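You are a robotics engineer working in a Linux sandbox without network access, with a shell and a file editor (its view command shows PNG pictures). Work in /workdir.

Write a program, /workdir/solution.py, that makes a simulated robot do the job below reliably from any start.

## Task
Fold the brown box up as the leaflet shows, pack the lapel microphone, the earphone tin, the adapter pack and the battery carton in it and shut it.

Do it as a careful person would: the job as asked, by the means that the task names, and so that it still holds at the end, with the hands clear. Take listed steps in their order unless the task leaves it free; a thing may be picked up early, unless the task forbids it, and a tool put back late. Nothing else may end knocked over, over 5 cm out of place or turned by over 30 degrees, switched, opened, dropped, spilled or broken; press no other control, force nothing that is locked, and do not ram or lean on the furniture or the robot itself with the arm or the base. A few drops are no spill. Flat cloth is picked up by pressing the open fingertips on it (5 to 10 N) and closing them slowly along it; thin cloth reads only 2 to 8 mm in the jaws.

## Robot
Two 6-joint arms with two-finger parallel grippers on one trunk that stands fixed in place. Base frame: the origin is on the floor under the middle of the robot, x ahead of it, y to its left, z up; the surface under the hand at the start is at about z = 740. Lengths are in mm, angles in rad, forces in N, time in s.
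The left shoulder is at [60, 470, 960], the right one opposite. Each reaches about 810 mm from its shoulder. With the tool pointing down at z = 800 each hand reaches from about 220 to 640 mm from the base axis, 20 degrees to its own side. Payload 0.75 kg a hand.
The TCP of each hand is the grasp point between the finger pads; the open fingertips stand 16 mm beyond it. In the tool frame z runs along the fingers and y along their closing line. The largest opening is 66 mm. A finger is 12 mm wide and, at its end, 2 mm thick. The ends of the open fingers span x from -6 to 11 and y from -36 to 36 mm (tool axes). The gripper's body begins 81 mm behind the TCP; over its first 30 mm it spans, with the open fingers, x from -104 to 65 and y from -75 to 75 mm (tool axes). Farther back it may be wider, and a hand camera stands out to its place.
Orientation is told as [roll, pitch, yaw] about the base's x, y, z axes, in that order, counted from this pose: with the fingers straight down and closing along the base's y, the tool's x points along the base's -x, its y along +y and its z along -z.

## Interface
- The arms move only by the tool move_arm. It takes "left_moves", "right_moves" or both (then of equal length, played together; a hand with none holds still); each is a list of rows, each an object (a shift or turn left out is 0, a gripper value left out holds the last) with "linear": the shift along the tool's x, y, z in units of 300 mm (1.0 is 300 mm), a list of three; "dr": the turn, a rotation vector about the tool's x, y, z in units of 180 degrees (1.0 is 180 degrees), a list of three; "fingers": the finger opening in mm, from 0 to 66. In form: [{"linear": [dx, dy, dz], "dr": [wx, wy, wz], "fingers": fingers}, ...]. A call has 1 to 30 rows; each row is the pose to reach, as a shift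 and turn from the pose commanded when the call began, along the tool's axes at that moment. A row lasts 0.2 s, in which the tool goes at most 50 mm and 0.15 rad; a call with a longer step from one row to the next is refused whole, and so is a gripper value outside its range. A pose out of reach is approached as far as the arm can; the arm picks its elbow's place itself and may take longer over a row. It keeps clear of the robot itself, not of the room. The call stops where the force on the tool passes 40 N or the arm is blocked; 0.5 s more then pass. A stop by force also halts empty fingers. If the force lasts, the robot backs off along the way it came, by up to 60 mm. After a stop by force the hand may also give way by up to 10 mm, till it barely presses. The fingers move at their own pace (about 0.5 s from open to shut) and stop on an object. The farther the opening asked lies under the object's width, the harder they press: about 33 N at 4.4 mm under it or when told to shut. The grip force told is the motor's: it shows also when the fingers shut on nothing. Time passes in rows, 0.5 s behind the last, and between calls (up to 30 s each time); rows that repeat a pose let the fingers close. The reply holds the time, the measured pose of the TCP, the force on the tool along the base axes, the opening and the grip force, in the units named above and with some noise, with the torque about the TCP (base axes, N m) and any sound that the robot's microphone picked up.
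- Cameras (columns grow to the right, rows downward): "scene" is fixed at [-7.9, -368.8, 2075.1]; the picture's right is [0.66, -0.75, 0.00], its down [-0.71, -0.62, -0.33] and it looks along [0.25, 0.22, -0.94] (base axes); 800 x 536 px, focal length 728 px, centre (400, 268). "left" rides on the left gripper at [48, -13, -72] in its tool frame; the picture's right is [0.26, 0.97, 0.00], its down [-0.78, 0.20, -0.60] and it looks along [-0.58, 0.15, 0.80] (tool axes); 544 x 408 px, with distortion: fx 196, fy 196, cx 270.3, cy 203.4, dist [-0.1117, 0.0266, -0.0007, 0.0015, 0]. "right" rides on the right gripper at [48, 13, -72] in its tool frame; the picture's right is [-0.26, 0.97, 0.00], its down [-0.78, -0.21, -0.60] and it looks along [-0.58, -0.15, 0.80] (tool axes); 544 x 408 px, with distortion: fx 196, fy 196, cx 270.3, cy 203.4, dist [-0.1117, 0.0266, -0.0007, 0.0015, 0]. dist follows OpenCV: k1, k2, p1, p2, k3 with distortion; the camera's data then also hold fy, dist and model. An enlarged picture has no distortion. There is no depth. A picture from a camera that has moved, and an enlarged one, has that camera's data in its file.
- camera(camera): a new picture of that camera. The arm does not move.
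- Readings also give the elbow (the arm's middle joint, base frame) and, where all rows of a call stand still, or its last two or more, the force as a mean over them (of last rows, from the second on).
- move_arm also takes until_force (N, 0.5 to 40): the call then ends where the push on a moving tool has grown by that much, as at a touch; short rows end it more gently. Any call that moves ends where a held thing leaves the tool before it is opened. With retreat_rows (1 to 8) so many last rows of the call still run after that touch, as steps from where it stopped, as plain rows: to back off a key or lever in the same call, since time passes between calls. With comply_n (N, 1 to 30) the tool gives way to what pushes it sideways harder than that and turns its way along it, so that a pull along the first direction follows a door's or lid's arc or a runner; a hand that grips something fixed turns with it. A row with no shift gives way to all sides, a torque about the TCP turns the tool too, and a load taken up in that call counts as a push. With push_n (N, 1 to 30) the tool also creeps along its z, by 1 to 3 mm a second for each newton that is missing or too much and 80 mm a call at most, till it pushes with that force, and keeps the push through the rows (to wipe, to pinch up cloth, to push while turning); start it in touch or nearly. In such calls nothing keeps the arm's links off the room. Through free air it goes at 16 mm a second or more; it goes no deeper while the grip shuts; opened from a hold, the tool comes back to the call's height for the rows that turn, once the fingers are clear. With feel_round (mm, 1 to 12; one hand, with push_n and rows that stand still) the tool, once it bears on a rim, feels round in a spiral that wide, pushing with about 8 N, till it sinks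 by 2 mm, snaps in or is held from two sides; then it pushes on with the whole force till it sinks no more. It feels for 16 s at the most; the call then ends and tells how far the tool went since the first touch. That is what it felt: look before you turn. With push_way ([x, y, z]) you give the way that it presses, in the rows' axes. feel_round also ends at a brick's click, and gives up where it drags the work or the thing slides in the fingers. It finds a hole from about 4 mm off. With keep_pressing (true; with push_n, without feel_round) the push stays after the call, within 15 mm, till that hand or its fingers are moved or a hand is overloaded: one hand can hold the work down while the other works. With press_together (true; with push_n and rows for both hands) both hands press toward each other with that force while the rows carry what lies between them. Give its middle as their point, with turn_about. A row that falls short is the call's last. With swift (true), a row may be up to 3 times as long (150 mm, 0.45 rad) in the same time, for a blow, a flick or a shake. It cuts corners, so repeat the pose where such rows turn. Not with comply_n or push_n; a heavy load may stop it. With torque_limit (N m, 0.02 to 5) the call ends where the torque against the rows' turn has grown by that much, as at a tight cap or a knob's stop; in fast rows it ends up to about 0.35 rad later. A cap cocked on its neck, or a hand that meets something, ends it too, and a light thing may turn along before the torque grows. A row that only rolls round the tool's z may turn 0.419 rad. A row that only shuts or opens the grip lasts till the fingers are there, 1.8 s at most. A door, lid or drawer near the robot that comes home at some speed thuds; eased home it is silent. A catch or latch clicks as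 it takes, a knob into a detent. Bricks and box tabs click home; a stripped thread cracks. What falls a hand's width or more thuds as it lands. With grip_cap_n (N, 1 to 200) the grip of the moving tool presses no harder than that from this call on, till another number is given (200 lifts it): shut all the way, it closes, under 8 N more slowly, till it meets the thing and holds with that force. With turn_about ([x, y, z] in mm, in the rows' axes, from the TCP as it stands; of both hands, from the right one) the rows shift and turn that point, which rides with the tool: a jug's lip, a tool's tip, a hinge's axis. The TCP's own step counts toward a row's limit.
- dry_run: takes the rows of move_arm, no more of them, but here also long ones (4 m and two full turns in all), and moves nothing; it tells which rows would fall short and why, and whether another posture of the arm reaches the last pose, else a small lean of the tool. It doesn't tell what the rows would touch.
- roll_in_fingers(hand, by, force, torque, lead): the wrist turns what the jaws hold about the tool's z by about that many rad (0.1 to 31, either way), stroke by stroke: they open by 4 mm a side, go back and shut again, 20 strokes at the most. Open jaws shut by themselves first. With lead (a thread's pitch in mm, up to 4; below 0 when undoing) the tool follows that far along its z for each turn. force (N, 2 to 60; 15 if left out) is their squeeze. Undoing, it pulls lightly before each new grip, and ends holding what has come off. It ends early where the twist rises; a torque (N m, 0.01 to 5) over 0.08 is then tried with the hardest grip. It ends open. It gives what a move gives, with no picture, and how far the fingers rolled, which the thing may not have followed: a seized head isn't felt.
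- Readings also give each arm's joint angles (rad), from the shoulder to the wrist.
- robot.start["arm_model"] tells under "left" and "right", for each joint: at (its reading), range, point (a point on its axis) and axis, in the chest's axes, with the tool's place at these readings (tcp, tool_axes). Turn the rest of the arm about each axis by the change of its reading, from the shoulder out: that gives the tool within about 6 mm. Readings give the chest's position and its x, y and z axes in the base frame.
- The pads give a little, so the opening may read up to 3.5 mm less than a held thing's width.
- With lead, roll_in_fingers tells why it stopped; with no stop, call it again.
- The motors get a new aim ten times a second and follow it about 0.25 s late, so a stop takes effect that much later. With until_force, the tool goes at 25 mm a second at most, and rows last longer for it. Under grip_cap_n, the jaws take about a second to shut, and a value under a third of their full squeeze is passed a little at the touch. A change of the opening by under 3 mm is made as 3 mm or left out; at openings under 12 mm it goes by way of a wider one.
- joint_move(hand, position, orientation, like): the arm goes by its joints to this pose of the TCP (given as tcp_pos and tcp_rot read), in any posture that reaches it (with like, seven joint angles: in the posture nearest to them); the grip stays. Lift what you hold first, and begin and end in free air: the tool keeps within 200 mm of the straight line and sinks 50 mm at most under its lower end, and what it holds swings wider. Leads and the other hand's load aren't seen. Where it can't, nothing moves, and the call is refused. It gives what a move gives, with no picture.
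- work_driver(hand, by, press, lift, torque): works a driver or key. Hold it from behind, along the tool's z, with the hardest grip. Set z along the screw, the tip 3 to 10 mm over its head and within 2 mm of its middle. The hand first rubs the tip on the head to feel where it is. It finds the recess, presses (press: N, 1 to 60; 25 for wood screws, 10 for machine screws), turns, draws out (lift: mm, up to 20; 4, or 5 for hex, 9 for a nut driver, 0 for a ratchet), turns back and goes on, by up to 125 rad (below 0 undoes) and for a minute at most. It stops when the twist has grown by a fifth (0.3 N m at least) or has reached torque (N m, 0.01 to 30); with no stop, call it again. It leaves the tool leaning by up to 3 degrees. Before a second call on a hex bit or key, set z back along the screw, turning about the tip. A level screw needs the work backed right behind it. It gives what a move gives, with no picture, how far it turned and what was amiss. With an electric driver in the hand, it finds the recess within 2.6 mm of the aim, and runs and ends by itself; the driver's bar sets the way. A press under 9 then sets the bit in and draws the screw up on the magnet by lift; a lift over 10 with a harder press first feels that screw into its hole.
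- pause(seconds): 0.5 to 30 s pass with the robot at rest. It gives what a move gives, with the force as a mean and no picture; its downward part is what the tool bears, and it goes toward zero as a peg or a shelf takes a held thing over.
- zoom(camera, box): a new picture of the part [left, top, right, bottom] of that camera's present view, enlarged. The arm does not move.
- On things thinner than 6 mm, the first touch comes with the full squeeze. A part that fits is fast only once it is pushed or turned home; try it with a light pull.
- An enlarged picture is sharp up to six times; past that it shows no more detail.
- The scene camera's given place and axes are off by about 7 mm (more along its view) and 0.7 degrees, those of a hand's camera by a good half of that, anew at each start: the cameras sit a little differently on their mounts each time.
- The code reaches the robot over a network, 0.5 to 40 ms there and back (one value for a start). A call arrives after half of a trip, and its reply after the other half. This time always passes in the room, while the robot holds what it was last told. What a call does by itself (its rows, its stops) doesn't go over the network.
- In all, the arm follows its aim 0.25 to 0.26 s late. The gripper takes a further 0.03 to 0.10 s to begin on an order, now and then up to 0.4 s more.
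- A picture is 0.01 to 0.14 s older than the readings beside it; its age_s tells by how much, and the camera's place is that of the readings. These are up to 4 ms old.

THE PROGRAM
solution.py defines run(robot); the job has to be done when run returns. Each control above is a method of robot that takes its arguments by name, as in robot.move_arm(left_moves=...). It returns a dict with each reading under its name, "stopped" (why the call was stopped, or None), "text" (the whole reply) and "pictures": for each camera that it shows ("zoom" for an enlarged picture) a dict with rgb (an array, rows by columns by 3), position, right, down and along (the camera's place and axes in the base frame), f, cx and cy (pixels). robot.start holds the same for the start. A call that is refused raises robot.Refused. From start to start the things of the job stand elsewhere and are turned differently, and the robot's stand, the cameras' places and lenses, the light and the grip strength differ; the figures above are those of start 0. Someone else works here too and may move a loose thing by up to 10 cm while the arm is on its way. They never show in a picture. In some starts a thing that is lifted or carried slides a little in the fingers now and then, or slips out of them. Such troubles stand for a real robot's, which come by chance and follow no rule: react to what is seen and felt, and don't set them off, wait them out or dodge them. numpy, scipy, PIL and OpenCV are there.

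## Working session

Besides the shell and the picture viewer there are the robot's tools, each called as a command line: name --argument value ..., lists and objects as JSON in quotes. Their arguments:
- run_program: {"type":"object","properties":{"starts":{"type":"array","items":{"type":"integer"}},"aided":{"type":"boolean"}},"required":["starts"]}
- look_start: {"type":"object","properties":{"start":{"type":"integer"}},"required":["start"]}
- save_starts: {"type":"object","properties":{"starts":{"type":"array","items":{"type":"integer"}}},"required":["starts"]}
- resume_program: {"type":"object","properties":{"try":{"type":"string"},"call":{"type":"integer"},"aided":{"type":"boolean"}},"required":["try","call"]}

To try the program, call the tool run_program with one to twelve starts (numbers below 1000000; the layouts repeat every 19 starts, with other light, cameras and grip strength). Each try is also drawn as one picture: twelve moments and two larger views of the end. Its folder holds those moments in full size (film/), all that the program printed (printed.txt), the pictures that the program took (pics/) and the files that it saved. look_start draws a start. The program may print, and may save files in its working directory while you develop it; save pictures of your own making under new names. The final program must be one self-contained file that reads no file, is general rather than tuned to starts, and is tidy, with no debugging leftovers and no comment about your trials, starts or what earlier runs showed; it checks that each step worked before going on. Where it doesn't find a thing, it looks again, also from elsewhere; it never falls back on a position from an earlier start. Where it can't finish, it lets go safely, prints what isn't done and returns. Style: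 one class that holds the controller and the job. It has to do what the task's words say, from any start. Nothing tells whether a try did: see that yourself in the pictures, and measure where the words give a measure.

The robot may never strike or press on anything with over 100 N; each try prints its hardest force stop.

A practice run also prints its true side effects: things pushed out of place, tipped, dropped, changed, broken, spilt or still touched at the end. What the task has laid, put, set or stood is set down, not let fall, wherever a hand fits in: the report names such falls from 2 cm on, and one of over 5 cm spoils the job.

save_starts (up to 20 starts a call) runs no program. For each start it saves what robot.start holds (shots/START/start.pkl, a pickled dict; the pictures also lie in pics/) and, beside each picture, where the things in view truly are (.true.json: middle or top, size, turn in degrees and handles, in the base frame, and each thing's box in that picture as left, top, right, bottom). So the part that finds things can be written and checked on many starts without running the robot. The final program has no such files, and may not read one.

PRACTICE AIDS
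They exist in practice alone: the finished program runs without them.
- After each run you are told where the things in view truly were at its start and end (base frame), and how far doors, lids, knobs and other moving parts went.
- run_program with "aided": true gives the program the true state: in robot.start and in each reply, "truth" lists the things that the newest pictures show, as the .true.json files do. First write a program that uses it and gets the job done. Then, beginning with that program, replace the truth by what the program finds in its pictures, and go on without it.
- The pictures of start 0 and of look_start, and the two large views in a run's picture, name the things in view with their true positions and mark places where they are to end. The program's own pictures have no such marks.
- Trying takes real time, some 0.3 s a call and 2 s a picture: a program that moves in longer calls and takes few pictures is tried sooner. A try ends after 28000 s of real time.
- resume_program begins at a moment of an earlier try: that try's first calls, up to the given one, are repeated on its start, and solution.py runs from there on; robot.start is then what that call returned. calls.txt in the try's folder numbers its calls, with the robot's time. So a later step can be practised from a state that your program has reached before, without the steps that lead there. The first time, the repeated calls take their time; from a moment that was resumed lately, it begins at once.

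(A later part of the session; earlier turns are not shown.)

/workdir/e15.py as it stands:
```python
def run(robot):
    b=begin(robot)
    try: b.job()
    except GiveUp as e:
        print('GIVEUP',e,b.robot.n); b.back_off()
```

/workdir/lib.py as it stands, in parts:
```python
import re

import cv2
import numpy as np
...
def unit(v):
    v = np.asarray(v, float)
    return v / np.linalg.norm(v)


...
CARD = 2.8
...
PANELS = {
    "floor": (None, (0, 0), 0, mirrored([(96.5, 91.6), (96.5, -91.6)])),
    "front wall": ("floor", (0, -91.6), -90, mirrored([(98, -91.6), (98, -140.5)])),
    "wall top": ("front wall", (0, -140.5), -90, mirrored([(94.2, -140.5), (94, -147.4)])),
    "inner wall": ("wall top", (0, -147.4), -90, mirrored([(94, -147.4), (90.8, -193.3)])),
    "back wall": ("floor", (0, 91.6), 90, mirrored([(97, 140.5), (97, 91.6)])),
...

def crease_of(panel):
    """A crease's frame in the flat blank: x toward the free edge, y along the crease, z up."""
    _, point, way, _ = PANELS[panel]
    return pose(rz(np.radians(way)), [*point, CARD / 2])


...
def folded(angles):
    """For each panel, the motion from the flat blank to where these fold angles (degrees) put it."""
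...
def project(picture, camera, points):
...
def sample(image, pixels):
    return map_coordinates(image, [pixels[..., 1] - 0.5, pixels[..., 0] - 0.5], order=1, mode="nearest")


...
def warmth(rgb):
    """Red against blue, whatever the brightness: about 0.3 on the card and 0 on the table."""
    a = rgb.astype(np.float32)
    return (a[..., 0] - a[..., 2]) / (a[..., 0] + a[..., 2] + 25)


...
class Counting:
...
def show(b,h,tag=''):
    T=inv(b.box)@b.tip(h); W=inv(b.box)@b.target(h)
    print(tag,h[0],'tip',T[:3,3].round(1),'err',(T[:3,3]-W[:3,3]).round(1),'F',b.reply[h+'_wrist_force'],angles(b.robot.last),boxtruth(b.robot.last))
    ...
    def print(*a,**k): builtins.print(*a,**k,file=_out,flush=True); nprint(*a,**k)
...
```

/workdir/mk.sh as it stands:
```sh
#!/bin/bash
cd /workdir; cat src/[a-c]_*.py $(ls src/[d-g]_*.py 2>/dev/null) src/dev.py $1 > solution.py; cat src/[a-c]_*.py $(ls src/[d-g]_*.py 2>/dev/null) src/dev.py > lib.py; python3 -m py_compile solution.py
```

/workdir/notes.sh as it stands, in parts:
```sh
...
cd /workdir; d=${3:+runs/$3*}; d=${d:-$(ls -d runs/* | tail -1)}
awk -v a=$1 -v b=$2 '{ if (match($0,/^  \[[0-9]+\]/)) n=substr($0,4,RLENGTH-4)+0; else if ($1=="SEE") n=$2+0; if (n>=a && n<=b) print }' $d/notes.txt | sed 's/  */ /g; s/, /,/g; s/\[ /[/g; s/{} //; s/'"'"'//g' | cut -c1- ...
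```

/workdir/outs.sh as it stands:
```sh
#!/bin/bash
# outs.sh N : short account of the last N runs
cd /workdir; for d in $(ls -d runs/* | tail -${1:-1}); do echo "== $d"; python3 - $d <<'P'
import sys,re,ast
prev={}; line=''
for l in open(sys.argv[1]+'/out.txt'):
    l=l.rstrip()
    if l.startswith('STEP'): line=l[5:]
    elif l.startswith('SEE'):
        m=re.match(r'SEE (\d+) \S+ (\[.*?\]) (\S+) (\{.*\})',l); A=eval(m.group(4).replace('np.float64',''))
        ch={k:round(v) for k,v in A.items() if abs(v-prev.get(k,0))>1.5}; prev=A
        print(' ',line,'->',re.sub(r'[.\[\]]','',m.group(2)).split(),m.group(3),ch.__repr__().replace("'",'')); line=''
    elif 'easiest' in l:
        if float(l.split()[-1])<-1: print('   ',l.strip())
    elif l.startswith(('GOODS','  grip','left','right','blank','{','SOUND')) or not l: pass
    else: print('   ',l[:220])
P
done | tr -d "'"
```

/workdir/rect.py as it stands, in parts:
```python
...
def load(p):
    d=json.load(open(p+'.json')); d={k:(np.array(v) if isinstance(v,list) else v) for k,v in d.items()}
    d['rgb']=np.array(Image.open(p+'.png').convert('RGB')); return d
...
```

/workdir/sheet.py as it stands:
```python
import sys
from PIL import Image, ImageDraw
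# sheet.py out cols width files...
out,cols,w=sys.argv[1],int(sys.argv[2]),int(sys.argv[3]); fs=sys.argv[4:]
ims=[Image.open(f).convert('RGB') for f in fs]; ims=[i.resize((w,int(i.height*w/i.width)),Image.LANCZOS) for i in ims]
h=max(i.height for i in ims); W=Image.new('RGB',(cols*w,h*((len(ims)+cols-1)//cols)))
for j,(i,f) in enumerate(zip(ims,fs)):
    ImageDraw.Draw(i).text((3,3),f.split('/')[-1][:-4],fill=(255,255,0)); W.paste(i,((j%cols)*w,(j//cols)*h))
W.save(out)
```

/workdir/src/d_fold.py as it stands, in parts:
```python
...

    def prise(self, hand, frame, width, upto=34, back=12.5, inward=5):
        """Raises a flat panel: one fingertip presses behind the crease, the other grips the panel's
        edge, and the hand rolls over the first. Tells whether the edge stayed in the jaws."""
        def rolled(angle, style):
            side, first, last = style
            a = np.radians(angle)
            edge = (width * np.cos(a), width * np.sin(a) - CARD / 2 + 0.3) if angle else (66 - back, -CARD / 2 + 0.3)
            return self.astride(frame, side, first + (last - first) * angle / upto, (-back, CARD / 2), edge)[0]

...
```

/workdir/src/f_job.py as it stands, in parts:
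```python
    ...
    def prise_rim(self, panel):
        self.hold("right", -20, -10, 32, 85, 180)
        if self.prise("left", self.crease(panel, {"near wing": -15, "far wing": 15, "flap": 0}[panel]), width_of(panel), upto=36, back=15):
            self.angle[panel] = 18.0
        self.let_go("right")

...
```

run_program --starts '[1,2,6]' --aided true

```text
start 1: the program ran to its end; ended at 467 s after 248 calls; force stops 0; side effects: none; picture: runs/053_start1/film.png
truly, at the start (base frame, mm): brown box middle [440.0, 44.0, 741.0], turned -10.0 degrees; lapel microphone middle [540.0, -281.0, 754.0], turned -82.0 degrees; brown box inside top [440.0, 45.0, 743.0], turned -10.0 degrees; earphone tin middle [459.0, -288.0, 754.0], turned -85.0 degrees; adapter pack middle [385.0, -295.0, 754.0], turned -88.0 degrees; battery carton middle [318.0, -302.0, 753.0], turned -81.0 degrees; goods tray middle [432.0, -291.0, 745.0], turned -85.0 degrees; brown box left side middle [320.0, 64.0, 741.0], turned to 0.0 degrees (shut 90.0, open 0.0); brown box left front ear middle [301.0, -52.0, 741.0], turned to -0.0 degrees (shut 90.0, open 0.0); brown box front wall middle [420.0, -71.0, 741.0], turned to -0.0 degrees (shut 90.0, open 0.0); brown box left back ear middle [340.0, 178.0, 741.0], turned to 0.0 degrees (shut 90.0, open 0.0); brown box wall top middle [416.0, -98.0, 741.0], turned to -0.0 degrees (shut 90.0, open 0.0); brown box inner wall middle [411.0, -125.0, 741.0], turned to 0.0 degrees (shut 90.0, open 0.0); brown box back wall middle [460.0, 158.0, 741.0], turned to -0.0 degrees (shut 90.0, open 0.0); brown box right front ear middle [539.0, -93.0, 741.0], turned to -0.0 degrees (shut 90.0, open 0.0); brown box right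 side middle [559.0, 23.0, 741.0], turned to 0.0 degrees (shut 90.0, open 0.0)
truly, at the end (base frame, mm): brown box middle [436.0, -44.0, 741.0], turned 3.0 degrees; lapel microphone middle [540.0, -302.0, 754.0], turned -86.0 degrees; brown box inside top [436.0, -42.0, 743.0], turned 3.0 degrees; earphone tin middle [458.0, -304.0, 754.0], turned -89.0 degrees; adapter pack middle [384.0, -306.0, 754.0], turned -92.0 degrees; battery carton middle [317.0, -307.0, 753.0], turned -85.0 degrees; brown box lid flap middle [417.0, 289.0, 745.0], turned to 11.4 degrees (shut 90.0, open 0.0); goods tray middle [432.0, -305.0, 745.0], turned -89.0 degrees; brown box left lid wing middle [312.0, 180.0, 746.0], turned to 15.1 degrees (shut 90.0, open 0.0); brown box inner wall middle [446.0, -215.0, 744.0], turned to 5.2 degrees (shut 90.0, open 0.0); brown box left front ear middle [322.0, -168.0, 747.0], turned to -0.0 degrees (shut 90.0, open 0.0); brown box lid middle [423.0, 183.0, 742.0], turned to -0.0 degrees (shut 90.0, open 0.0)
truly, parts that move: brown box left side turns from 90 (shut) to 0 (open) degrees: 0 at the start, 0 to 31.8 on the way, 12.7 at the end; brown box left front ear turns from 90 (shut) to 0 (open) degrees: -0 at the start, -0 to -0 on the way, -0 at the end; brown box front wall turns from 90 (shut) to 0 (open) degrees: -0 at the start, -0.2 to 0.5 on the way, 0.3 at the end; brown box left back ear turns from 90 (shut) to 0 (open) degrees: 0 at the start, 0 to 0.2 on the way, 0.1 at the end; brown box wall top turns from 90 (shut) to 0 (open) degrees: -0 at the start, -0 to 14.7 on the way, 0.5 at the end; brown box inner wall turns from 90 (shut) to 0 (open) degrees: 0 at the start, -0.3 to 17.6 on the way, 5.2 at the end; brown box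 back wall turns from 90 (shut) to 0 (open) degrees: -0 at the start, -0 to 0.2 on the way, 0 at the end; brown box right front ear turns from 90 (shut) to 0 (open) degrees: -0 at the start, -0 to -0 on the way, -0 at the end

start 2: the program ran to its end; ended at 505 s after 264 calls; force stops 0; side effects: none; picture: runs/053_start2/film.png
truly, at the start (base frame, mm): brown box middle [436.0, 49.0, 741.0], turned 1.0 degrees; lapel microphone middle [528.0, -280.0, 754.0], turned -84.0 degrees; brown box inside top [436.0, 51.0, 743.0], turned 1.0 degrees; earphone tin middle [447.0, -283.0, 754.0], turned -87.0 degrees; adapter pack middle [372.0, -287.0, 754.0], turned -90.0 degrees; battery carton middle [305.0, -290.0, 753.0], turned -83.0 degrees; goods tray middle [420.0, -285.0, 745.0], turned -87.0 degrees; brown box left side middle [314.0, 47.0, 741.0], turned to 0.0 degrees (shut 90.0, open 0.0); brown box left back ear middle [312.0, 163.0, 741.0], turned to 0.0 degrees (shut 90.0, open 0.0); brown box left front ear middle [317.0, -71.0, 741.0], turned to -0.0 degrees (shut 90.0, open 0.0); brown box inner wall middle [439.0, -122.0, 741.0], turned to 0.0 degrees (shut 90.0, open 0.0); brown box back wall middle [433.0, 166.0, 741.0], turned to -0.0 degrees (shut 90.0, open 0.0); brown box front wall middle [438.0, -67.0, 741.0], turned to -0.0 degrees (shut 90.0, open 0.0); brown box wall top middle [439.0, -95.0, 741.0], turned to -0.0 degrees (shut 90.0, open 0.0); brown box left lid wing middle [320.0, 278.0, 741.0], turned to 0.0 degrees (shut 90.0, open 0.0); brown box lid middle [431.0, 277.0, 741.0], turned to 0.0 degrees (shut 90.0, open 0.0)
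truly, at the end (base frame, mm): brown box middle [435.0, -50.0, 742.0], turned 3.0 degrees; lapel microphone middle [528.0, -286.0, 754.0], turned -83.0 degrees; brown box inside top [435.0, -48.0, 743.0], turned 3.0 degrees; earphone tin middle [447.0, -285.0, 754.0], turned -88.0 degrees; adapter pack middle [372.0, -288.0, 754.0], turned -91.0 degrees; battery carton middle [305.0, -290.0, 753.0], turned -84.0 degrees; brown box lid flap middle [416.0, 283.0, 745.0], turned to 11.1 degrees (shut 90.0, open 0.0); goods tray middle [420.0, -287.0, 745.0], turned -88.0 degrees; brown box inner wall middle [445.0, -220.0, 750.0], turned to 11.3 degrees (shut 90.0, open 0.0); brown box left lid wing middle [311.0, 174.0, 746.0], turned to 12.7 degrees (shut 90.0, open 0.0); brown box left front ear middle [321.0, -174.0, 746.0], turned to -0.0 degrees (shut 90.0, open 0.0); brown box wall top middle [443.0, -194.0, 744.0], turned to 1.1 degrees (shut 90.0, open 0.0)
truly, parts that move: brown box left side turns from 90 (shut) to 0 (open) degrees: 0 at the start, 0 to 31.4 on the way, 10.9 at the end; brown box left back ear turns from 90 (shut) to 0 (open) degrees: 0 at the start, 0 to 0.2 on the way, 0.1 at the end; brown box left front ear turns from 90 (shut) to 0 (open) degrees: -0 at the start, -0 to -0 on the way, -0 at the end; brown box inner wall turns from 90 (shut) to 0 (open) degrees: 0 at the start, -0.4 to 26.8 on the way, 11.3 at the end; brown box back wall turns from 90 (shut) to 0 (open) degrees: -0 at the start, -0 to 0.2 on the way, 0 at the end; brown box front wall turns from 90 (shut) to 0 (open) degrees: -0 at the start, -0.3 to 3 on the way, 2.3 at the end; brown box wall top turns from 90 (shut) to 0 (open) degrees: -0 at the start, -1.3 to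 13.7 on the way, 1.1 at the end; brown box left lid wing turns from 90 (shut) to 0 (open) degrees: 0 at the start, 0 to 32.5 on the way, 12.7 at the end

start 6: the program ran to its end; ended at 490 s after 258 calls; force stops 0; side effects: none; picture: runs/053_start6/film.png
truly, at the start (base frame, mm): brown box middle [469.0, -11.0, 741.0], turned -10.0 degrees; lapel microphone middle [556.0, -283.0, 754.0], turned -93.0 degrees; brown box inside top [469.0, -9.0, 743.0], turned -10.0 degrees; earphone tin middle [476.0, -273.0, 754.0], turned -96.0 degrees; adapter pack middle [401.0, -265.0, 754.0], turned -99.0 degrees; battery carton middle [335.0, -257.0, 753.0], turned -92.0 degrees; goods tray middle [449.0, -270.0, 745.0], turned -96.0 degrees; brown box inner wall middle [438.0, -180.0, 741.0], turned to 0.0 degrees (shut 90.0, open 0.0); brown box wall top middle [443.0, -153.0, 741.0], turned to -0.0 degrees (shut 90.0, open 0.0); brown box left front ear middle [329.0, -105.0, 741.0], turned to -0.0 degrees (shut 90.0, open 0.0); brown box left side middle [349.0, 11.0, 741.0], turned to 0.0 degrees (shut 90.0, open 0.0); brown box front wall middle [448.0, -125.0, 741.0], turned to -0.0 degrees (shut 90.0, open 0.0); brown box left back ear middle [370.0, 124.0, 741.0], turned to 0.0 degrees (shut 90.0, open 0.0); brown box right front ear middle [567.0, -148.0, 741.0], turned to -0.0 degrees (shut 90.0, open 0.0); brown box back wall middle [489.0, 104.0, 741.0], turned to -0.0 degrees (shut 90.0, open 0.0); brown box left lid wing middle [400.0, 236.0, 741.0], turned to 0.0 degrees (shut 90.0, open 0.0)
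truly, at the end (base frame, mm): brown box middle [439.0, -47.0, 742.0], turned 4.0 degrees; lapel microphone middle [557.0, -302.0, 754.0], turned -86.0 degrees; brown box inside top [439.0, -45.0, 743.0], turned 4.0 degrees; earphone tin middle [477.0, -304.0, 754.0], turned -89.0 degrees; adapter pack middle [402.0, -304.0, 754.0], turned -92.0 degrees; battery carton middle [335.0, -305.0, 753.0], turned -86.0 degrees; brown box lid flap middle [415.0, 286.0, 745.0], turned to 11.3 degrees (shut 90.0, open 0.0); goods tray middle [450.0, -305.0, 745.0], turned -89.0 degrees; brown box inner wall middle [451.0, -218.0, 745.0], turned to 7.1 degrees (shut 90.0, open 0.0); brown box left lid wing middle [312.0, 175.0, 747.0], turned to 16.1 degrees (shut 90.0, open 0.0); brown box left front ear middle [327.0, -173.0, 748.0], turned to -0.0 degrees (shut 90.0, open 0.0); brown box wall top middle [449.0, -191.0, 742.0], turned to 0.5 degrees (shut 90.0, open 0.0)
truly, parts that move: brown box inner wall turns from 90 (shut) to 0 (open) degrees: 0 at the start, -0.2 to 19.8 on the way, 7.1 at the end; brown box wall top turns from 90 (shut) to 0 (open) degrees: -0 at the start, -0 to 14.5 on the way, 0.5 at the end; brown box left front ear turns from 90 (shut) to 0 (open) degrees: -0 at the start, -0 to -0 on the way, -0 at the end; brown box left side turns from 90 (shut) to 0 (open) degrees: 0 at the start, 0 to 33.2 on the way, 14.6 at the end; brown box front wall turns from 90 (shut) to 0 (open) degrees: -0 at the start, -0.2 to 0.5 on the way, 0.1 at the end; brown box left back ear turns from 90 (shut) to 0 (open) degrees: 0 at the start, 0 to 0.2 on the way, 0.1 at the end; brown box right front ear turns from 90 (shut) to 0 (open) degrees: -0 at the start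, -0 to -0 on the way, -0 at the end; brown box back wall turns from 90 (shut) to 0 (open) degrees: -0 at the start, -0 to 0.1 on the way, -0 at the end
```

```bash
cd /workdir && ./outs.sh 3 | grep -v "cal rms\|edge "; for s in 1 2 6; do grep -E "rolled" runs/053_start$s/notes.txt | sed 's/  */ /g; s/, /,/g' | cut -c1-150; done
```

```text
== runs/053_start1
   -> [443, 47] -9.2 {}
  slide the box 35 -> [435, 88] -3.7 {}
  slide the box 53 -> [434, 89] -2.9 {}
  lift the near side 93 -> [436, 91] -2.6 {near side: 13}
  lift the far side 116 -> [431, 92] 1.0 {far side: 11}
  slide the box 143 -> [435, -24] 0.1 {}
  slide the box 155 -> [434, -46] 0.3 {}
  lift the near wing 169 -> [436, -44] 0.5 {near wing: 15}
  lift the far wing 195 -> [438, -42] 3.8 {far wing: 13}
  lift the flap 221 -> [439, -41] 3.7 {flap: 11}
== runs/053_start2
   -> [434, 50] 1.4 {}
  slide the box 34 -> [436, 85] 1.7 {}
  lift the near side 95 -> [438, 84] 1.9 {near side: 11}
  lift the far side 122 -> [432, 82] 6.3 {far side: 17}
  slide the box 164 -> [435, -25] 2.2 {}
  slide the box 176 -> [431, -50] 0.6 {front wall: 3}
  lift the near wing 189 -> [432, -51] 0.0 {near wing: 13}
  lift the far wing 215 -> [433, -49] 3.6 {far wing: 11}
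  lift the flap 241 -> [433, -49] 3.5 {flap: 11}
== runs/053_start6
   -> [463, -12] -10.5 {}
  slide the box 33 -> [435, 85] -3.1 {}
  lift the near side 77 -> [435, 87] -2.7 {near side: 15}
  lift the far side 102 -> [429, 88] 2.6 {far side: 17}
  slide the box 142 -> [433, -29] -0.0 {}
  slide the box 155 -> [431, -49] -0.2 {}
  lift the near wing 168 -> [431, -48] -0.0 {near wing: 16}
  lift the far wing 194 -> [432, -47] 3.8 {far wing: 21}
  lift the flap 234 -> [433, -47] 3.8 {flap: 11}
 [83] r rolled [-13.0,-18.0,28.7] [-4,0,5] [44,-1,29] e [ 3 -5 0] w54 g12 {'wall top': 14.7,'inner wall': 17.4} box [0 0] 0.0
 [106] l rolled [-13.7,7.6,24.7] [-7,1,2] [41,0,24] e [ 4 0 -1] w53 g11 {'near side': 31.8} box [0 1] 0.2
 [133] l rolled [17.1,-6.6,15.3] [0,-5,4] [42,-7,23] e [ 0 6 -2] w46 g12 {'far side': 27.3} box [-5 1] 3.3
 [185] l rolled [-14.5,7.6,25.7] [-9,-1,1] [34,-2,21] e [ 5 -2 -1] w47 g13 {'near wing': 33.7} box [0 2] 0.5
 [211] l rolled [11.9,-3.5,15.3] [-11,-2,2] [33,-3,21] e [-1 2 -1] w48 g8 {'far wing': 34.2} box [2 2] 1.3
 [238] l rolled [-7.6,11.1,21.9] [-8,2,1] [34,2,20] e [ 5 1 -2] w46 g11 {'flap': 32.2} box [1 1] -0.1
 [70] r rolled [-13.0,-17.5,26.0] [-2,3,3] [45,3,27] e [ 4 -2 -1] w53 g10 {'wall top': 13.7,'inner wall': 18.1} box [0 0] -0.0
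 [85] r rolled [-15.1,-17.6,27.0] [1,4,3] [46,2,25] e [ 7 -3 -2] w49 g16 {'wall top': 10.7,'inner wall': 23.9} box [ 0 -1] -0.1
 [112] l rolled [-13.6,7.2,22.3] [-6,-1,1] [42,-2,23] e [ 5 -1 -2] w52 g9 {'near side': 31.4} box [-1 0] 0.2
 [139] l rolled [-3.2,2.3,19.2] [-4,-6,1] e [-20 2 -14] w0 g9 {'far side': 8.6} box [0 0] 1.3
 [154] l rolled [16.2,-7.9,15.1] [1,-6,2] [42,-8,21] e [-2 6 -4] w46 g16 {'far side': 36.5} box [-6 -1] 4.2
 [205] l rolled [-11.6,3.7,21.2] [-7,-1,1] [34,-2,20] e [ 5 -1 -2] w44 g10 {'near wing': 32.5} box [0 0] 0.2
 [231] l rolled [11.7,-2.9,14.4] [-3,0,1] [36,-1,17] e [-4 6 -3] w42 g7 {'far wing': 28.7} box [0 1] 2.9
 [254] l rolled [-8.5,13.3,18.4] [1,0,1] [36,1,17] e [ 9 1 -4] w39 g9 {'flap': 28.2} box [0 0] 0.0
 [67] r rolled [-7.3,-6.4,26.0] [-5,-1,3] [44,-1,27] e [ 2 -6 -1] w54 g13 {'wall top': 14.5,'inner wall': 18.5} box [0 0] 0.0
 [92] l rolled [-12.5,6.4,22.6] [-10,1,1] [41,-1,24] e [ 2 -1 -1] w55 g12 {'near side': 33.1} box [-1 2] 0.3
 [116] l rolled [17.9,-5.5,15.8] [-7,-5,3] [41,-6,25] e [ 0 5 -2] w53 g11 {'far side': 32.1} box [-2 1] 1.9
 [132] l rolled [15.5,-6.6,14.6] [-1,-9,3] [41,-10,21] e [-3 6 -4] w46 g12 {'far side': 37.0} box [-5 1] 4.8
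 [184] l rolled [-14.0,8.3,24.2] [-12,-2,1] [33,-3,21] e [ 3 -2 -1] w50 g13 {'near wing': 35.1} box [0 0] 0.3
 [211] l rolled [12.0,-2.0,16.8] [-10,0,1] [34,-1,20] e [-2 2 -2] w48 g12 {'far wing': 33.7} box [0 0] 1.2
 [224] l rolled [14.5,-7.6,16.3] [0,-3,1] [34,-4,16] e [-4 4 -4] w37 g14 {'far wing': 43.1} box [1 1] 3.3
 [248] l rolled [-6.3,12.9,17.0] [1,1,1] [35,1,17] e [ 9 1 -3] w38 g14 {'flap': 28.5} box [0 0] 0.0
```

```bash
cd /workdir && sed -i 's/upto=34, back=12.5/upto=37, back=12.5/' src/d_fold.py && sed -i 's/upto=36, back=15/upto=38, back=15/' src/f_job.py && python3 - <<'P'
import glob,pickle,numpy as np,collections
fs=sorted(glob.glob('runs/*/v_*.pkl')); print(len(fs), collections.Counter(f.split('/')[1].split('_')[1] for f in fs))
print(len(glob.glob('runs/*/c_*.pkl')),len(glob.glob('runs/*/g_*.pkl')),len(glob.glob('runs/*/h_*.pkl')))
d=pickle.load(open(fs[-1],'rb')); print({k:(v.shape if hasattr(v,'shape') else v) for k,v in d['pic'].items()}); print(d.keys())
P
ls runs/052_start2/s_*; python3 sheet.py tmp/a.png 2 800 runs/052_start2/s_125* runs/052_start2/s_3[0-9][0-9]*front_ear.png runs/052_start2/s_524* | head
```

```text
311 Counter({'start14': 60, 'start2': 49, 'start12': 36, 'start0': 33, 'start1': 32, 'start4': 30, 'start3': 28, 'start5': 27, 'start6': 16})
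81 24 16
{'position': (3,), 'right': (3,), 'down': (3,), 'along': (3,), 'f': 1121.1, 'cx': 489.3, 'cy': 202.7, 'age_s': 0.074, 'rgb': (536, 800, 3)}
dict_keys(['pic', 'camera', 'box', 'angle', 'seen', 'before', 'joints', 'tips'])
runs/052_start2/s_033_flat.png
runs/052_start2/s_053_slide_the_box.png
runs/052_start2/s_090_lift_the_front_edge.png
runs/052_start2/s_125_lift_the_near_side.png
runs/052_start2/s_193_lift_the_far_side.png
runs/052_start2/s_233_lift_the_far_side.png
runs/052_start2/s_251_slide_the_box.png
runs/052_start2/s_264_slide_the_box.png
runs/052_start2/s_298_fold_the_near_side.png
runs/052_start2/s_331_fold_the_far_side.png
runs/052_start2/s_355_fold_the_near_front_ear.png
runs/052_start2/s_378_fold_the_far_front_ear.png
runs/052_start2/s_402_fold_the_near_back_ear.png
runs/052_start2/s_425_fold_the_far_back_ear.png
runs/052_start2/s_460_raise_the_front_wall.png
runs/052_start2/s_494_lock_the_front_wall.png
runs/052_start2/s_507_slide_the_box.png
runs/052_start2/s_524_slide_the_box.png
runs/052_start2/s_561_lift_the_near_wing.png
runs/052_start2/s_629_lift_the_far_wing.png
runs/052_start2/s_669_lift_the_flap.png
runs/052_start2/s_700_fold_the_far_wing.png
runs/052_start2/s_732_fold_the_near_wing.png
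runs/052_start2/s_757_fold_the_flap.png
runs/052_start2/s_785_lift_the_lid.png
runs/052_start2/s_802_raise_the_back_wall.png
runs/052_start2/s_888_packed.png
runs/052_start2/s_936_shut_the_lid.png
```

View /workdir/tmp/a.png

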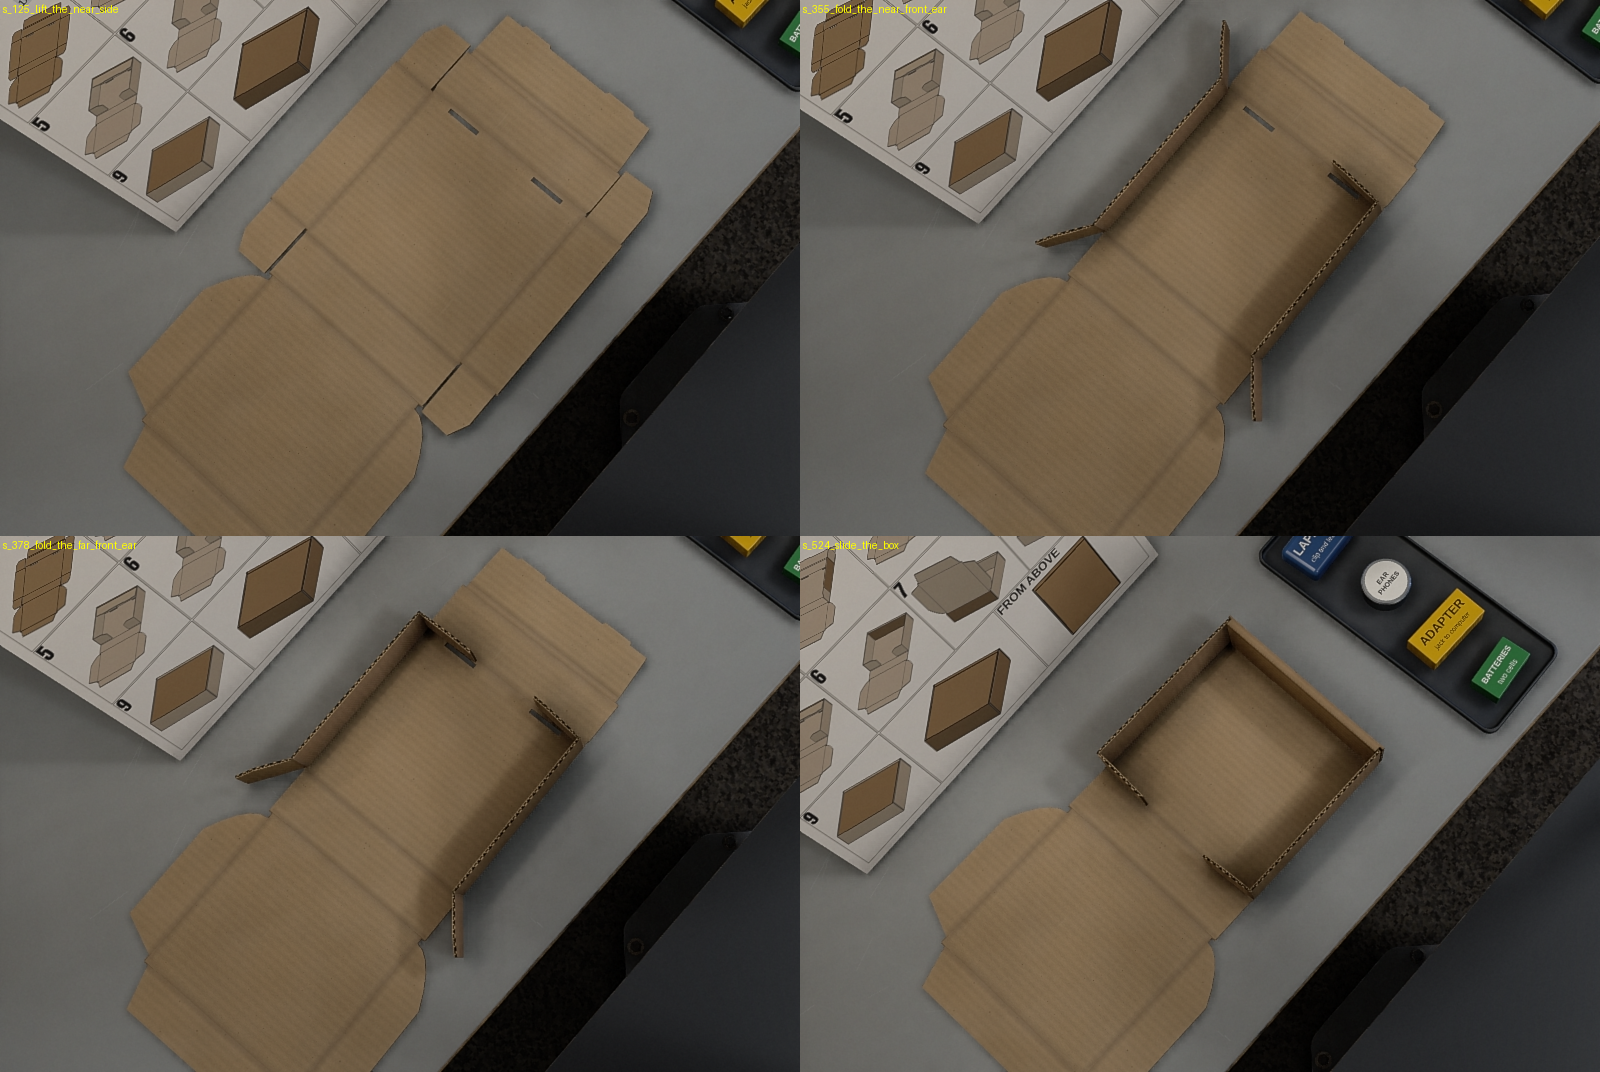

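```bash
cd /workdir && python3 sheet.py tmp/a.png 2 800 runs/052_start4/s_*raise_the_front* runs/048_start3/s_*fold_the_flap* runs/048_start5/s_*packed* runs/052_start4/s_*shut*
```

```text
(no output)
```

View /workdir/tmp/a.png

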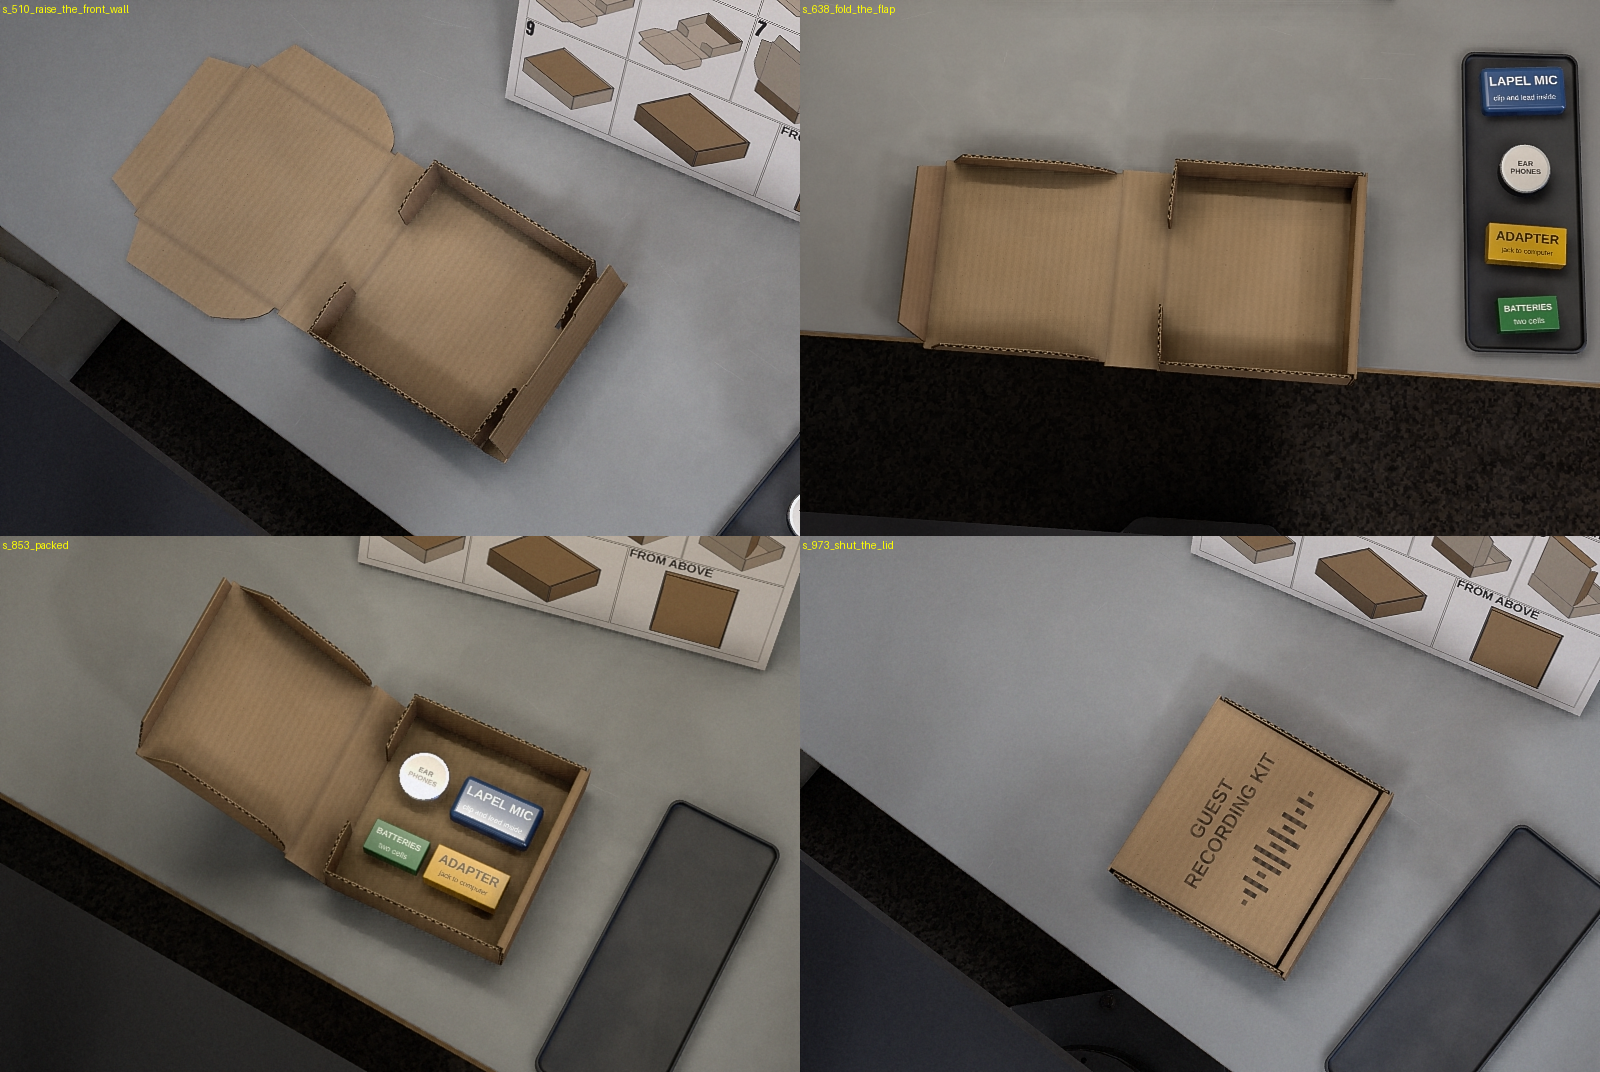

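```bash
cd /workdir && python3 - <<'P'
import pickle,numpy as np,glob,cv2
np.set_printoptions(precision=2,suppress=True,linewidth=200)
for d in sorted(glob.glob('shots/*'),key=lambda s:int(s.split('/')[1])):
    s=pickle.load(open(d+'/start.pkl','rb')); p=s['pictures']['scene']; c=np.array(p['position']); v=np.array([430,40,740])-c
    print(d,c.round(),'tan',v[:2]/-v[2],'f',round(p['f']),'mm/px',round(np.linalg.norm(v)/p['f'],2),p['rgb'].mean((0,1)).round(), 'dist' in p)
P
cat > vt0.py <<'P'
from lib import *
import glob
fs=[glob.glob(p)[0] for p in ('runs/052_start4/v_*raise_the_front*','runs/048_start3/v_*fold_the_flap*','runs/052_start2/v_355*')]
out=[]
for f in fs:
    d=pickle.load(open(f,'rb')); rgb=d['pic']['rgb']
    w=warmth(cv2.GaussianBlur(rgb,(0,0),0.7))
    L=np.log(rgb.astype(np.float32).mean(2)+10)
    bh=cv2.morphologyEx(L,cv2.MORPH_BLACKHAT,cv2.getStructuringElement(cv2.MORPH_ELLIPSE,(7,7)))
    out.append(np.hstack([np.clip(w*500+60,0,255),np.clip(cv2.GaussianBlur(bh,(0,0),1)*600,0,255)]))
cv2.imwrite('tmp/a.png',np.vstack(out).astype(np.uint8))
P
python3 vt0.py
```

```text
shots/0 [  -8. -369. 2075.] tan [0.33 0.31] f 728 mm/px 2.01 [86. 84. 74.] False
shots/1 [ 168.   24. 1816.] tan [0.24 0.01] f 673 mm/px 1.65 [81. 80. 76.] False
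shots/2 [ 190.  101. 1800.] tan [ 0.23 -0.06] f 625 mm/px 1.74 [82. 79. 75.] False
shots/3 [ 130.  -18. 2131.] tan [0.22 0.04] f 736 mm/px 1.93 [90. 84. 79.] False
shots/4 [ 294. -215. 1796.] tan [0.13 0.24] f 403 mm/px 2.72 [99. 96. 98.] False
shots/5 [  17. -265. 2112.] tan [0.3  0.22] f 736 mm/px 1.99 [90. 84. 77.] False
shots/6 [ 161.  117. 1773.] tan [ 0.26 -0.07] f 733 mm/px 1.46 [112. 105.  91.] False
shots/7 [  68. -127. 1755.] tan [0.36 0.16] f 590 mm/px 1.85 [94. 91. 88.] False
shots/8 [ 236.  -85. 1785.] tan [0.19 0.12] f 587 mm/px 1.82 [92. 90. 88.] False
shots/9 [   11. -1137.  2043.] tan [0.32 0.9 ] f 736 mm/px 2.45 [97. 85. 71.] False
shots/10 [ -66.   34. 2095.] tan [0.37 0.  ] f 736 mm/px 1.96 [103.  95.  86.] False
shots/11 [ 101. -188. 1737.] tan [0.33 0.23] f 532 mm/px 2.02 [79. 75. 73.] False
shots/12 [ 219. -200. 1703.] tan [0.22 0.25] f 515 mm/px 1.97 [84. 83. 79.] False
shots/13 [ 121.  -12. 1801.] tan [0.29 0.05] f 601 mm/px 1.84 [116. 111. 106.] False
shots/14 [ 229.  -34. 1776.] tan [0.19 0.07] f 564 mm/px 1.88 [94. 86. 75.] False
shots/15 [ 217. -248. 1757.] tan [0.21 0.28] f 526 mm/px 2.05 [80. 74. 69.] False
shots/16 [ 218.  -77. 1767.] tan [0.21 0.11] f 626 mm/px 1.69 [97. 92. 86.] False
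shots/17 [ -99.   67. 2035.] tan [ 0.41 -0.02] f 736 mm/px 1.9 [90. 88. 84.] False
shots/18 [ 116. -189. 1766.] tan [0.31 0.22] f 550 mm/px 2.0 [88. 83. 76.] False
```

View /workdir/tmp/a.png

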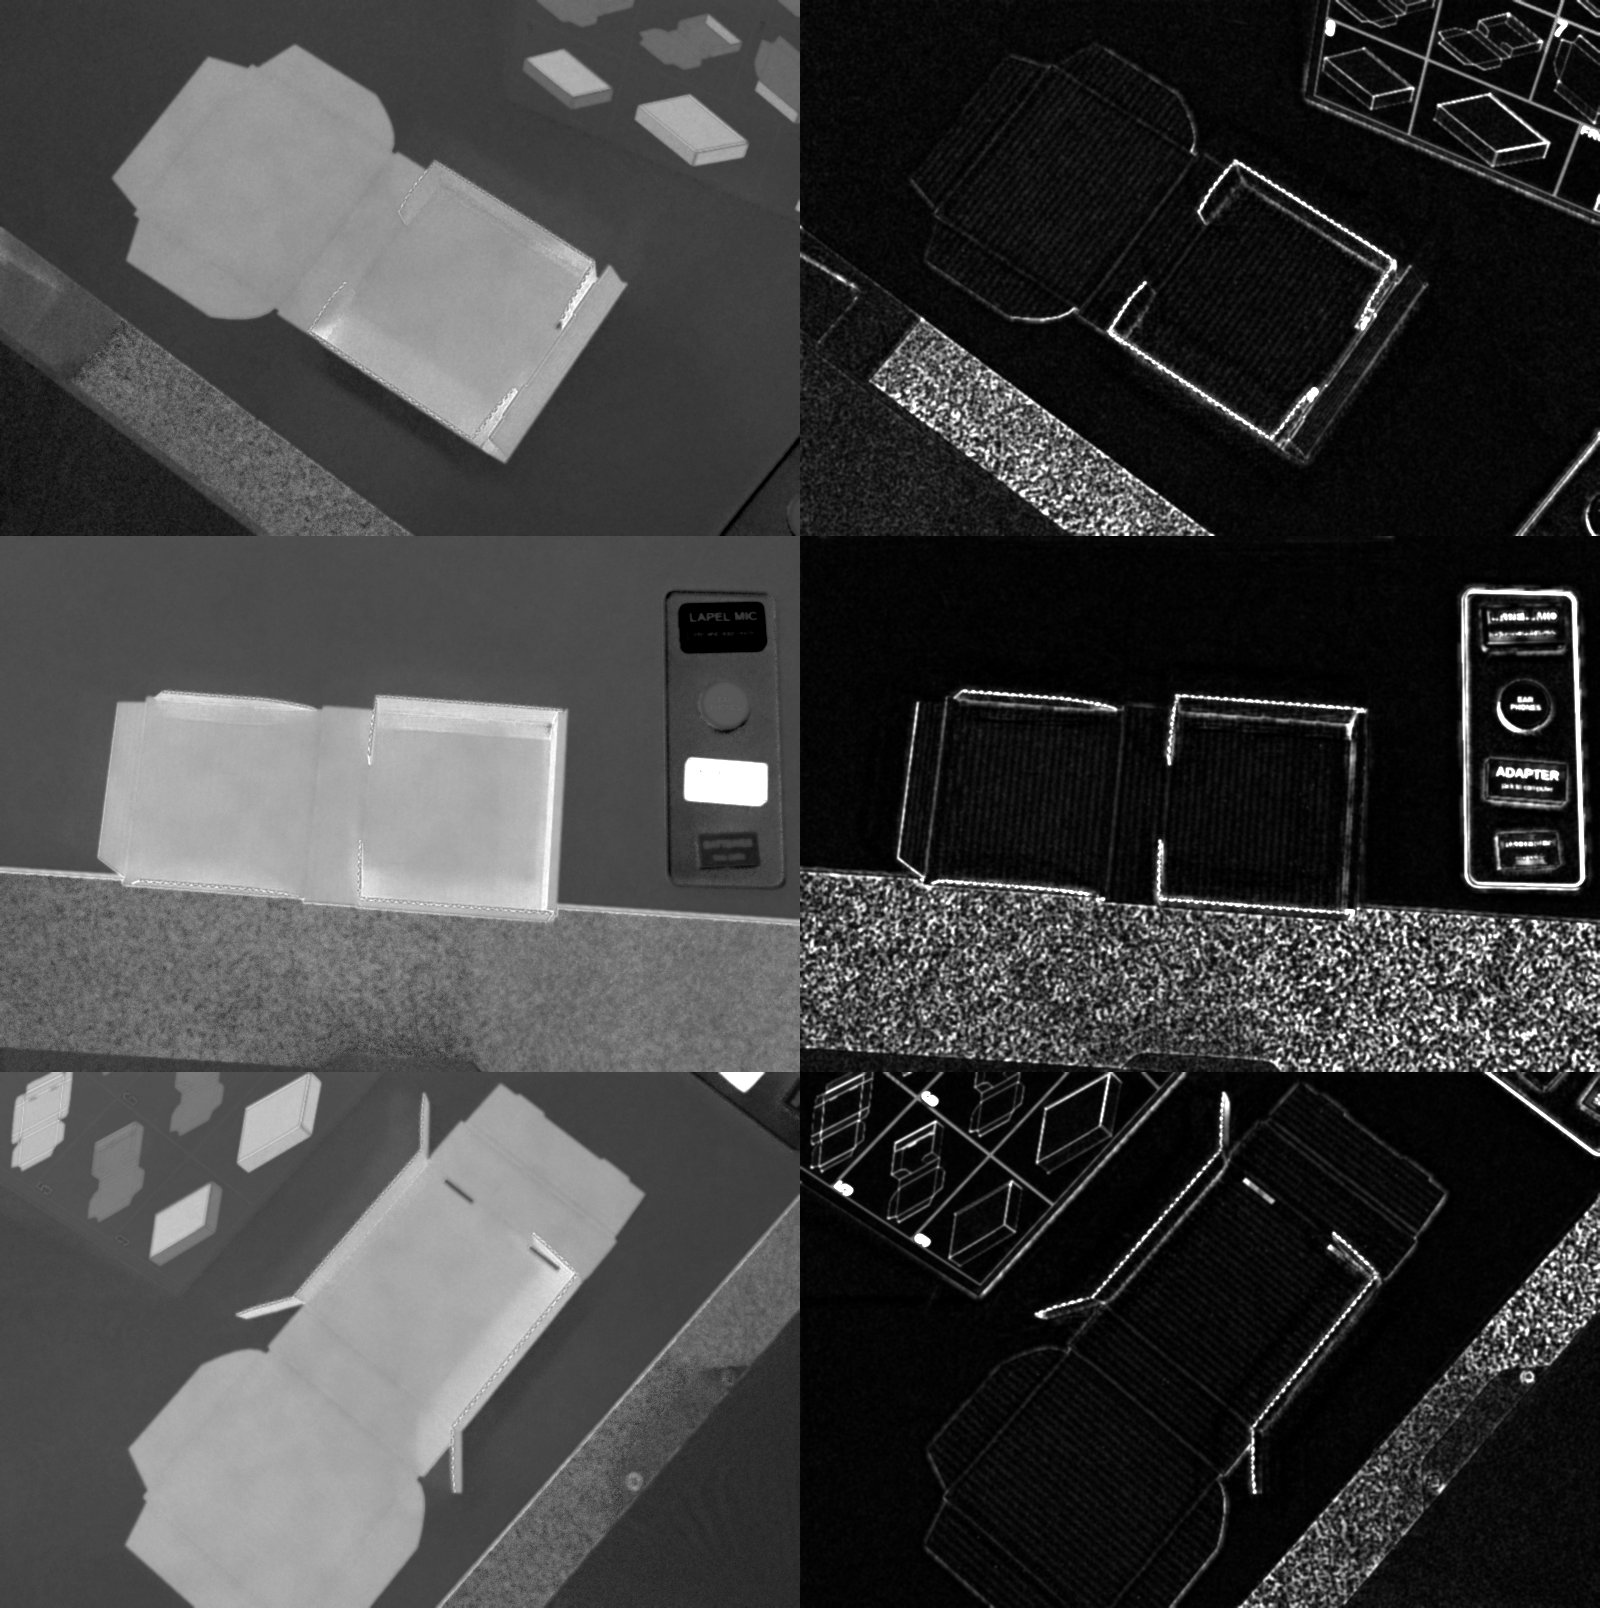

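```bash
cd /workdir && python3 - <<'P'
s=open('src/b_blank.py').read()
s=s.replace('''def crease_of(panel):
    """A crease's frame in the flat blank: x toward the free edge, y along the crease, z up."""
''','''@cache
def crease_of(panel):
    """A crease's frame in the flat blank: x toward the free edge, y along the crease, z up."""
''')
s=s.replace("import re\n","import re\n")
open('src/b_blank.py','w').write(s)
s=open('src/a_geom.py').read()
s=s.replace("import re\n","import re\nfrom functools import cache\n",1)
open('src/a_geom.py','w').write(s)
P
cat > src/b_fit.py <<'P'
# ---------------------------------------------------------------- the half-folded box in a picture

FOLDS = [panel for panel in PANELS if panel != "floor"]
SLABS = [(panel, corners) for panel, (*_, corners) in PANELS.items()]
SLABS += [("inner wall", [(s * 70, -193), (s * 69, -196.3), (s * 37.5, -196.3), (s * 36.5, -193)][::s]) for s in (1, -1)]


@cache
def slab_points(step=4.0):
    """The corners of both faces of all slabs, and points along their cut edges with the ways
    these face; each with the number of its slab."""
    corners, cuts = [], []
    flat = [np.float32(outline) for _, outline in SLABS]
    for i, outline in enumerate(flat):
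        corners += [(i, x, y, z) for x, y in outline for z in (0, CARD)]
        for a, b in zip(outline, np.roll(outline, -1, 0)):
            out = unit([a[1] - b[1], b[0] - a[0]])
            out *= np.sign(out @ (a - outline.mean(0)))
            count = int(np.linalg.norm(b - a) / step)
            for p in a + np.outer((np.arange(count) + 0.5) / max(count, 1), b - a):
                if all(cv2.pointPolygonTest(other, tuple(p + out), False) < 0 for other in flat):
                    cuts.append((i, *p, CARD / 2, *out, 0))
    return np.array(corners), np.array(cuts)


def on_slabs(motions, rows, columns=slice(1, 4), moved=1):
    """Points or ways listed with the numbers of their slabs, carried by the slabs' motions."""
    M = motions[rows[:, 0].astype(int)]
    return np.einsum("nij,nj->ni", M[:, :3, :3], rows[:, columns]) + moved * M[:, :3, 3]


def slab_motions(box, angles):
    motions = folded(angles)
    return box @ np.array([motions[panel] for panel, _ in SLABS])


def paint(picture, camera, motions):
    """Which slab (counted from 1) each pixel would show."""
    rows = slab_points()[0]
    corners = on_slabs(motions, rows)
    px = np.round(16 * (project(picture, camera, corners) - 0.5)).astype(np.int32)
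    ends = np.searchsorted(rows[:, 0], np.arange(len(SLABS) + 1))
    shown = np.zeros(picture["rgb"].shape[:2], np.uint8)
    for i in np.argsort(np.add.reduceat(corners[:, 2], ends[:-1]) / np.diff(ends)):
        cv2.fillConvexPoly(shown, cv2.convexHull(px[ends[i]:ends[i + 1]]), int(i) + 1, shift=4)
    return shown


def card_evidence(rgb, levels):
    """For each pixel, how much it looks like card (-1 to 1) and like a dark cut edge of it (0 to 1)."""
    table, card = levels
    like = np.clip((2 * warmth(cv2.GaussianBlur(rgb, (0, 0), 0.6)) - card - table) / (card - table) * 1.3, -1, 1)
    light = np.log(rgb.mean(2, dtype=np.float32) + 10)
    like = np.where(light > FLOOR_LIGHT, like, np.minimum(like, 0))
    dark = cv2.morphologyEx(light, cv2.MORPH_BLACKHAT, cv2.getStructuringElement(cv2.MORPH_ELLIPSE, (7, 7)))
    dark = np.minimum(cv2.GaussianBlur(dark, (0, 0), 1) / 0.3, 1) * np.clip(2 * cv2.GaussianBlur(like, (0, 0), 1.5) + 0.8, 0, 1)
    return (1 - BLOAT) * like + BLOAT * cv2.dilate(like, np.ones((3, 3), np.uint8)), dark


BLOAT, FLOOR_LIGHT, EDGE_WEIGHT, EXPECT = 0.4, 3.2, 25.0, 0.7


def likeness(picture, camera, evidence, box, angles):
    """How well a box so placed and folded explains the picture."""
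    like, dark = evidence
    motions, cuts = slab_motions(box, angles), slab_points()[1]
    shown = paint(picture, camera, motions)
    points = on_slabs(motions, cuts)
    sight = camera[:3, 3] - points
    facing = (on_slabs(motions, cuts, slice(4, 7), 0) * sight).sum(1) / np.linalg.norm(sight, axis=1)
    px = project(picture, camera, points)
    column, row = np.clip(px, 0, np.array(shown.shape[::-1]) - 1).astype(int).T
    expected = EXPECT * np.maximum(facing, 0) * (shown[row, column] == cuts[:, 0] + 1)
    return cv2.mean(like, shown)[0] * cv2.countNonZero(shown) + EDGE_WEIGHT * expected @ (sample(dark, px) - expected / 2)
P
cat > vt1.py <<'P'
from lib import *
import glob,time
def levels_of(d):
    sh=paint(d['pic'],d['camera'],slab_motions(d['box'],d['angle']))>0
    w=warmth(d['pic']['rgb']); inner=cv2.erode(sh.astype(np.uint8),np.ones((7,7),np.uint8))>0
    ring=(cv2.dilate(sh.astype(np.uint8),np.ones((31,31),np.uint8))>0)&~(cv2.dilate(sh.astype(np.uint8),np.ones((7,7),np.uint8))>0)
    return np.median(w[ring]),np.median(w[inner])
if __name__=='__main__':
  fs=[glob.glob(p)[0] for p in ('runs/052_start4/v_*raise_the_front*','runs/048_start3/v_*fold_the_flap*','runs/048_start5/v_*packed*','runs/052_start4/v_*shut*')]
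  out=[]
  for f in fs:
    d=pickle.load(open(f,'rb')); L=levels_of(d); ev=card_evidence(d['pic']['rgb'],L)
    t=time.time(); s=[likeness(d['pic'],d['camera'],ev,d['box'],d['angle']) for _ in range(100)]; print(L,s[0],(time.time()-t)*10,'ms')
    sh=paint(d['pic'],d['camera'],slab_motions(d['box'],d['angle']))
    im=np.dstack([(sh>0)*120,ev[1]*255,(ev[0]+1)*100]).astype(np.uint8)
    e=cv2.morphologyEx(sh,cv2.MORPH_GRADIENT,np.ones((2,2),np.uint8))>0; im[e,0]=255
    out.append(im)
  cv2.imwrite('tmp/a.png',np.vstack([np.hstack(out[:2]),np.hstack(out[2:])]))
P
./mk.sh e15.py && python3 vt1.py
```

```text
(np.float32(-0.004032258), np.float32(0.18532819)) 109751.02078733014 0.8104348182678223 ms
(np.float32(0.045833334), np.float32(0.23041475)) 93137.37802216408 0.708162784576416 ms
(np.float32(0.047368422), np.float32(0.23831776)) 71293.51806369876 0.7166767120361328 ms
(np.float32(0.0), np.float32(0.21352313)) 43077.917619171385 0.6883406639099121 ms
```

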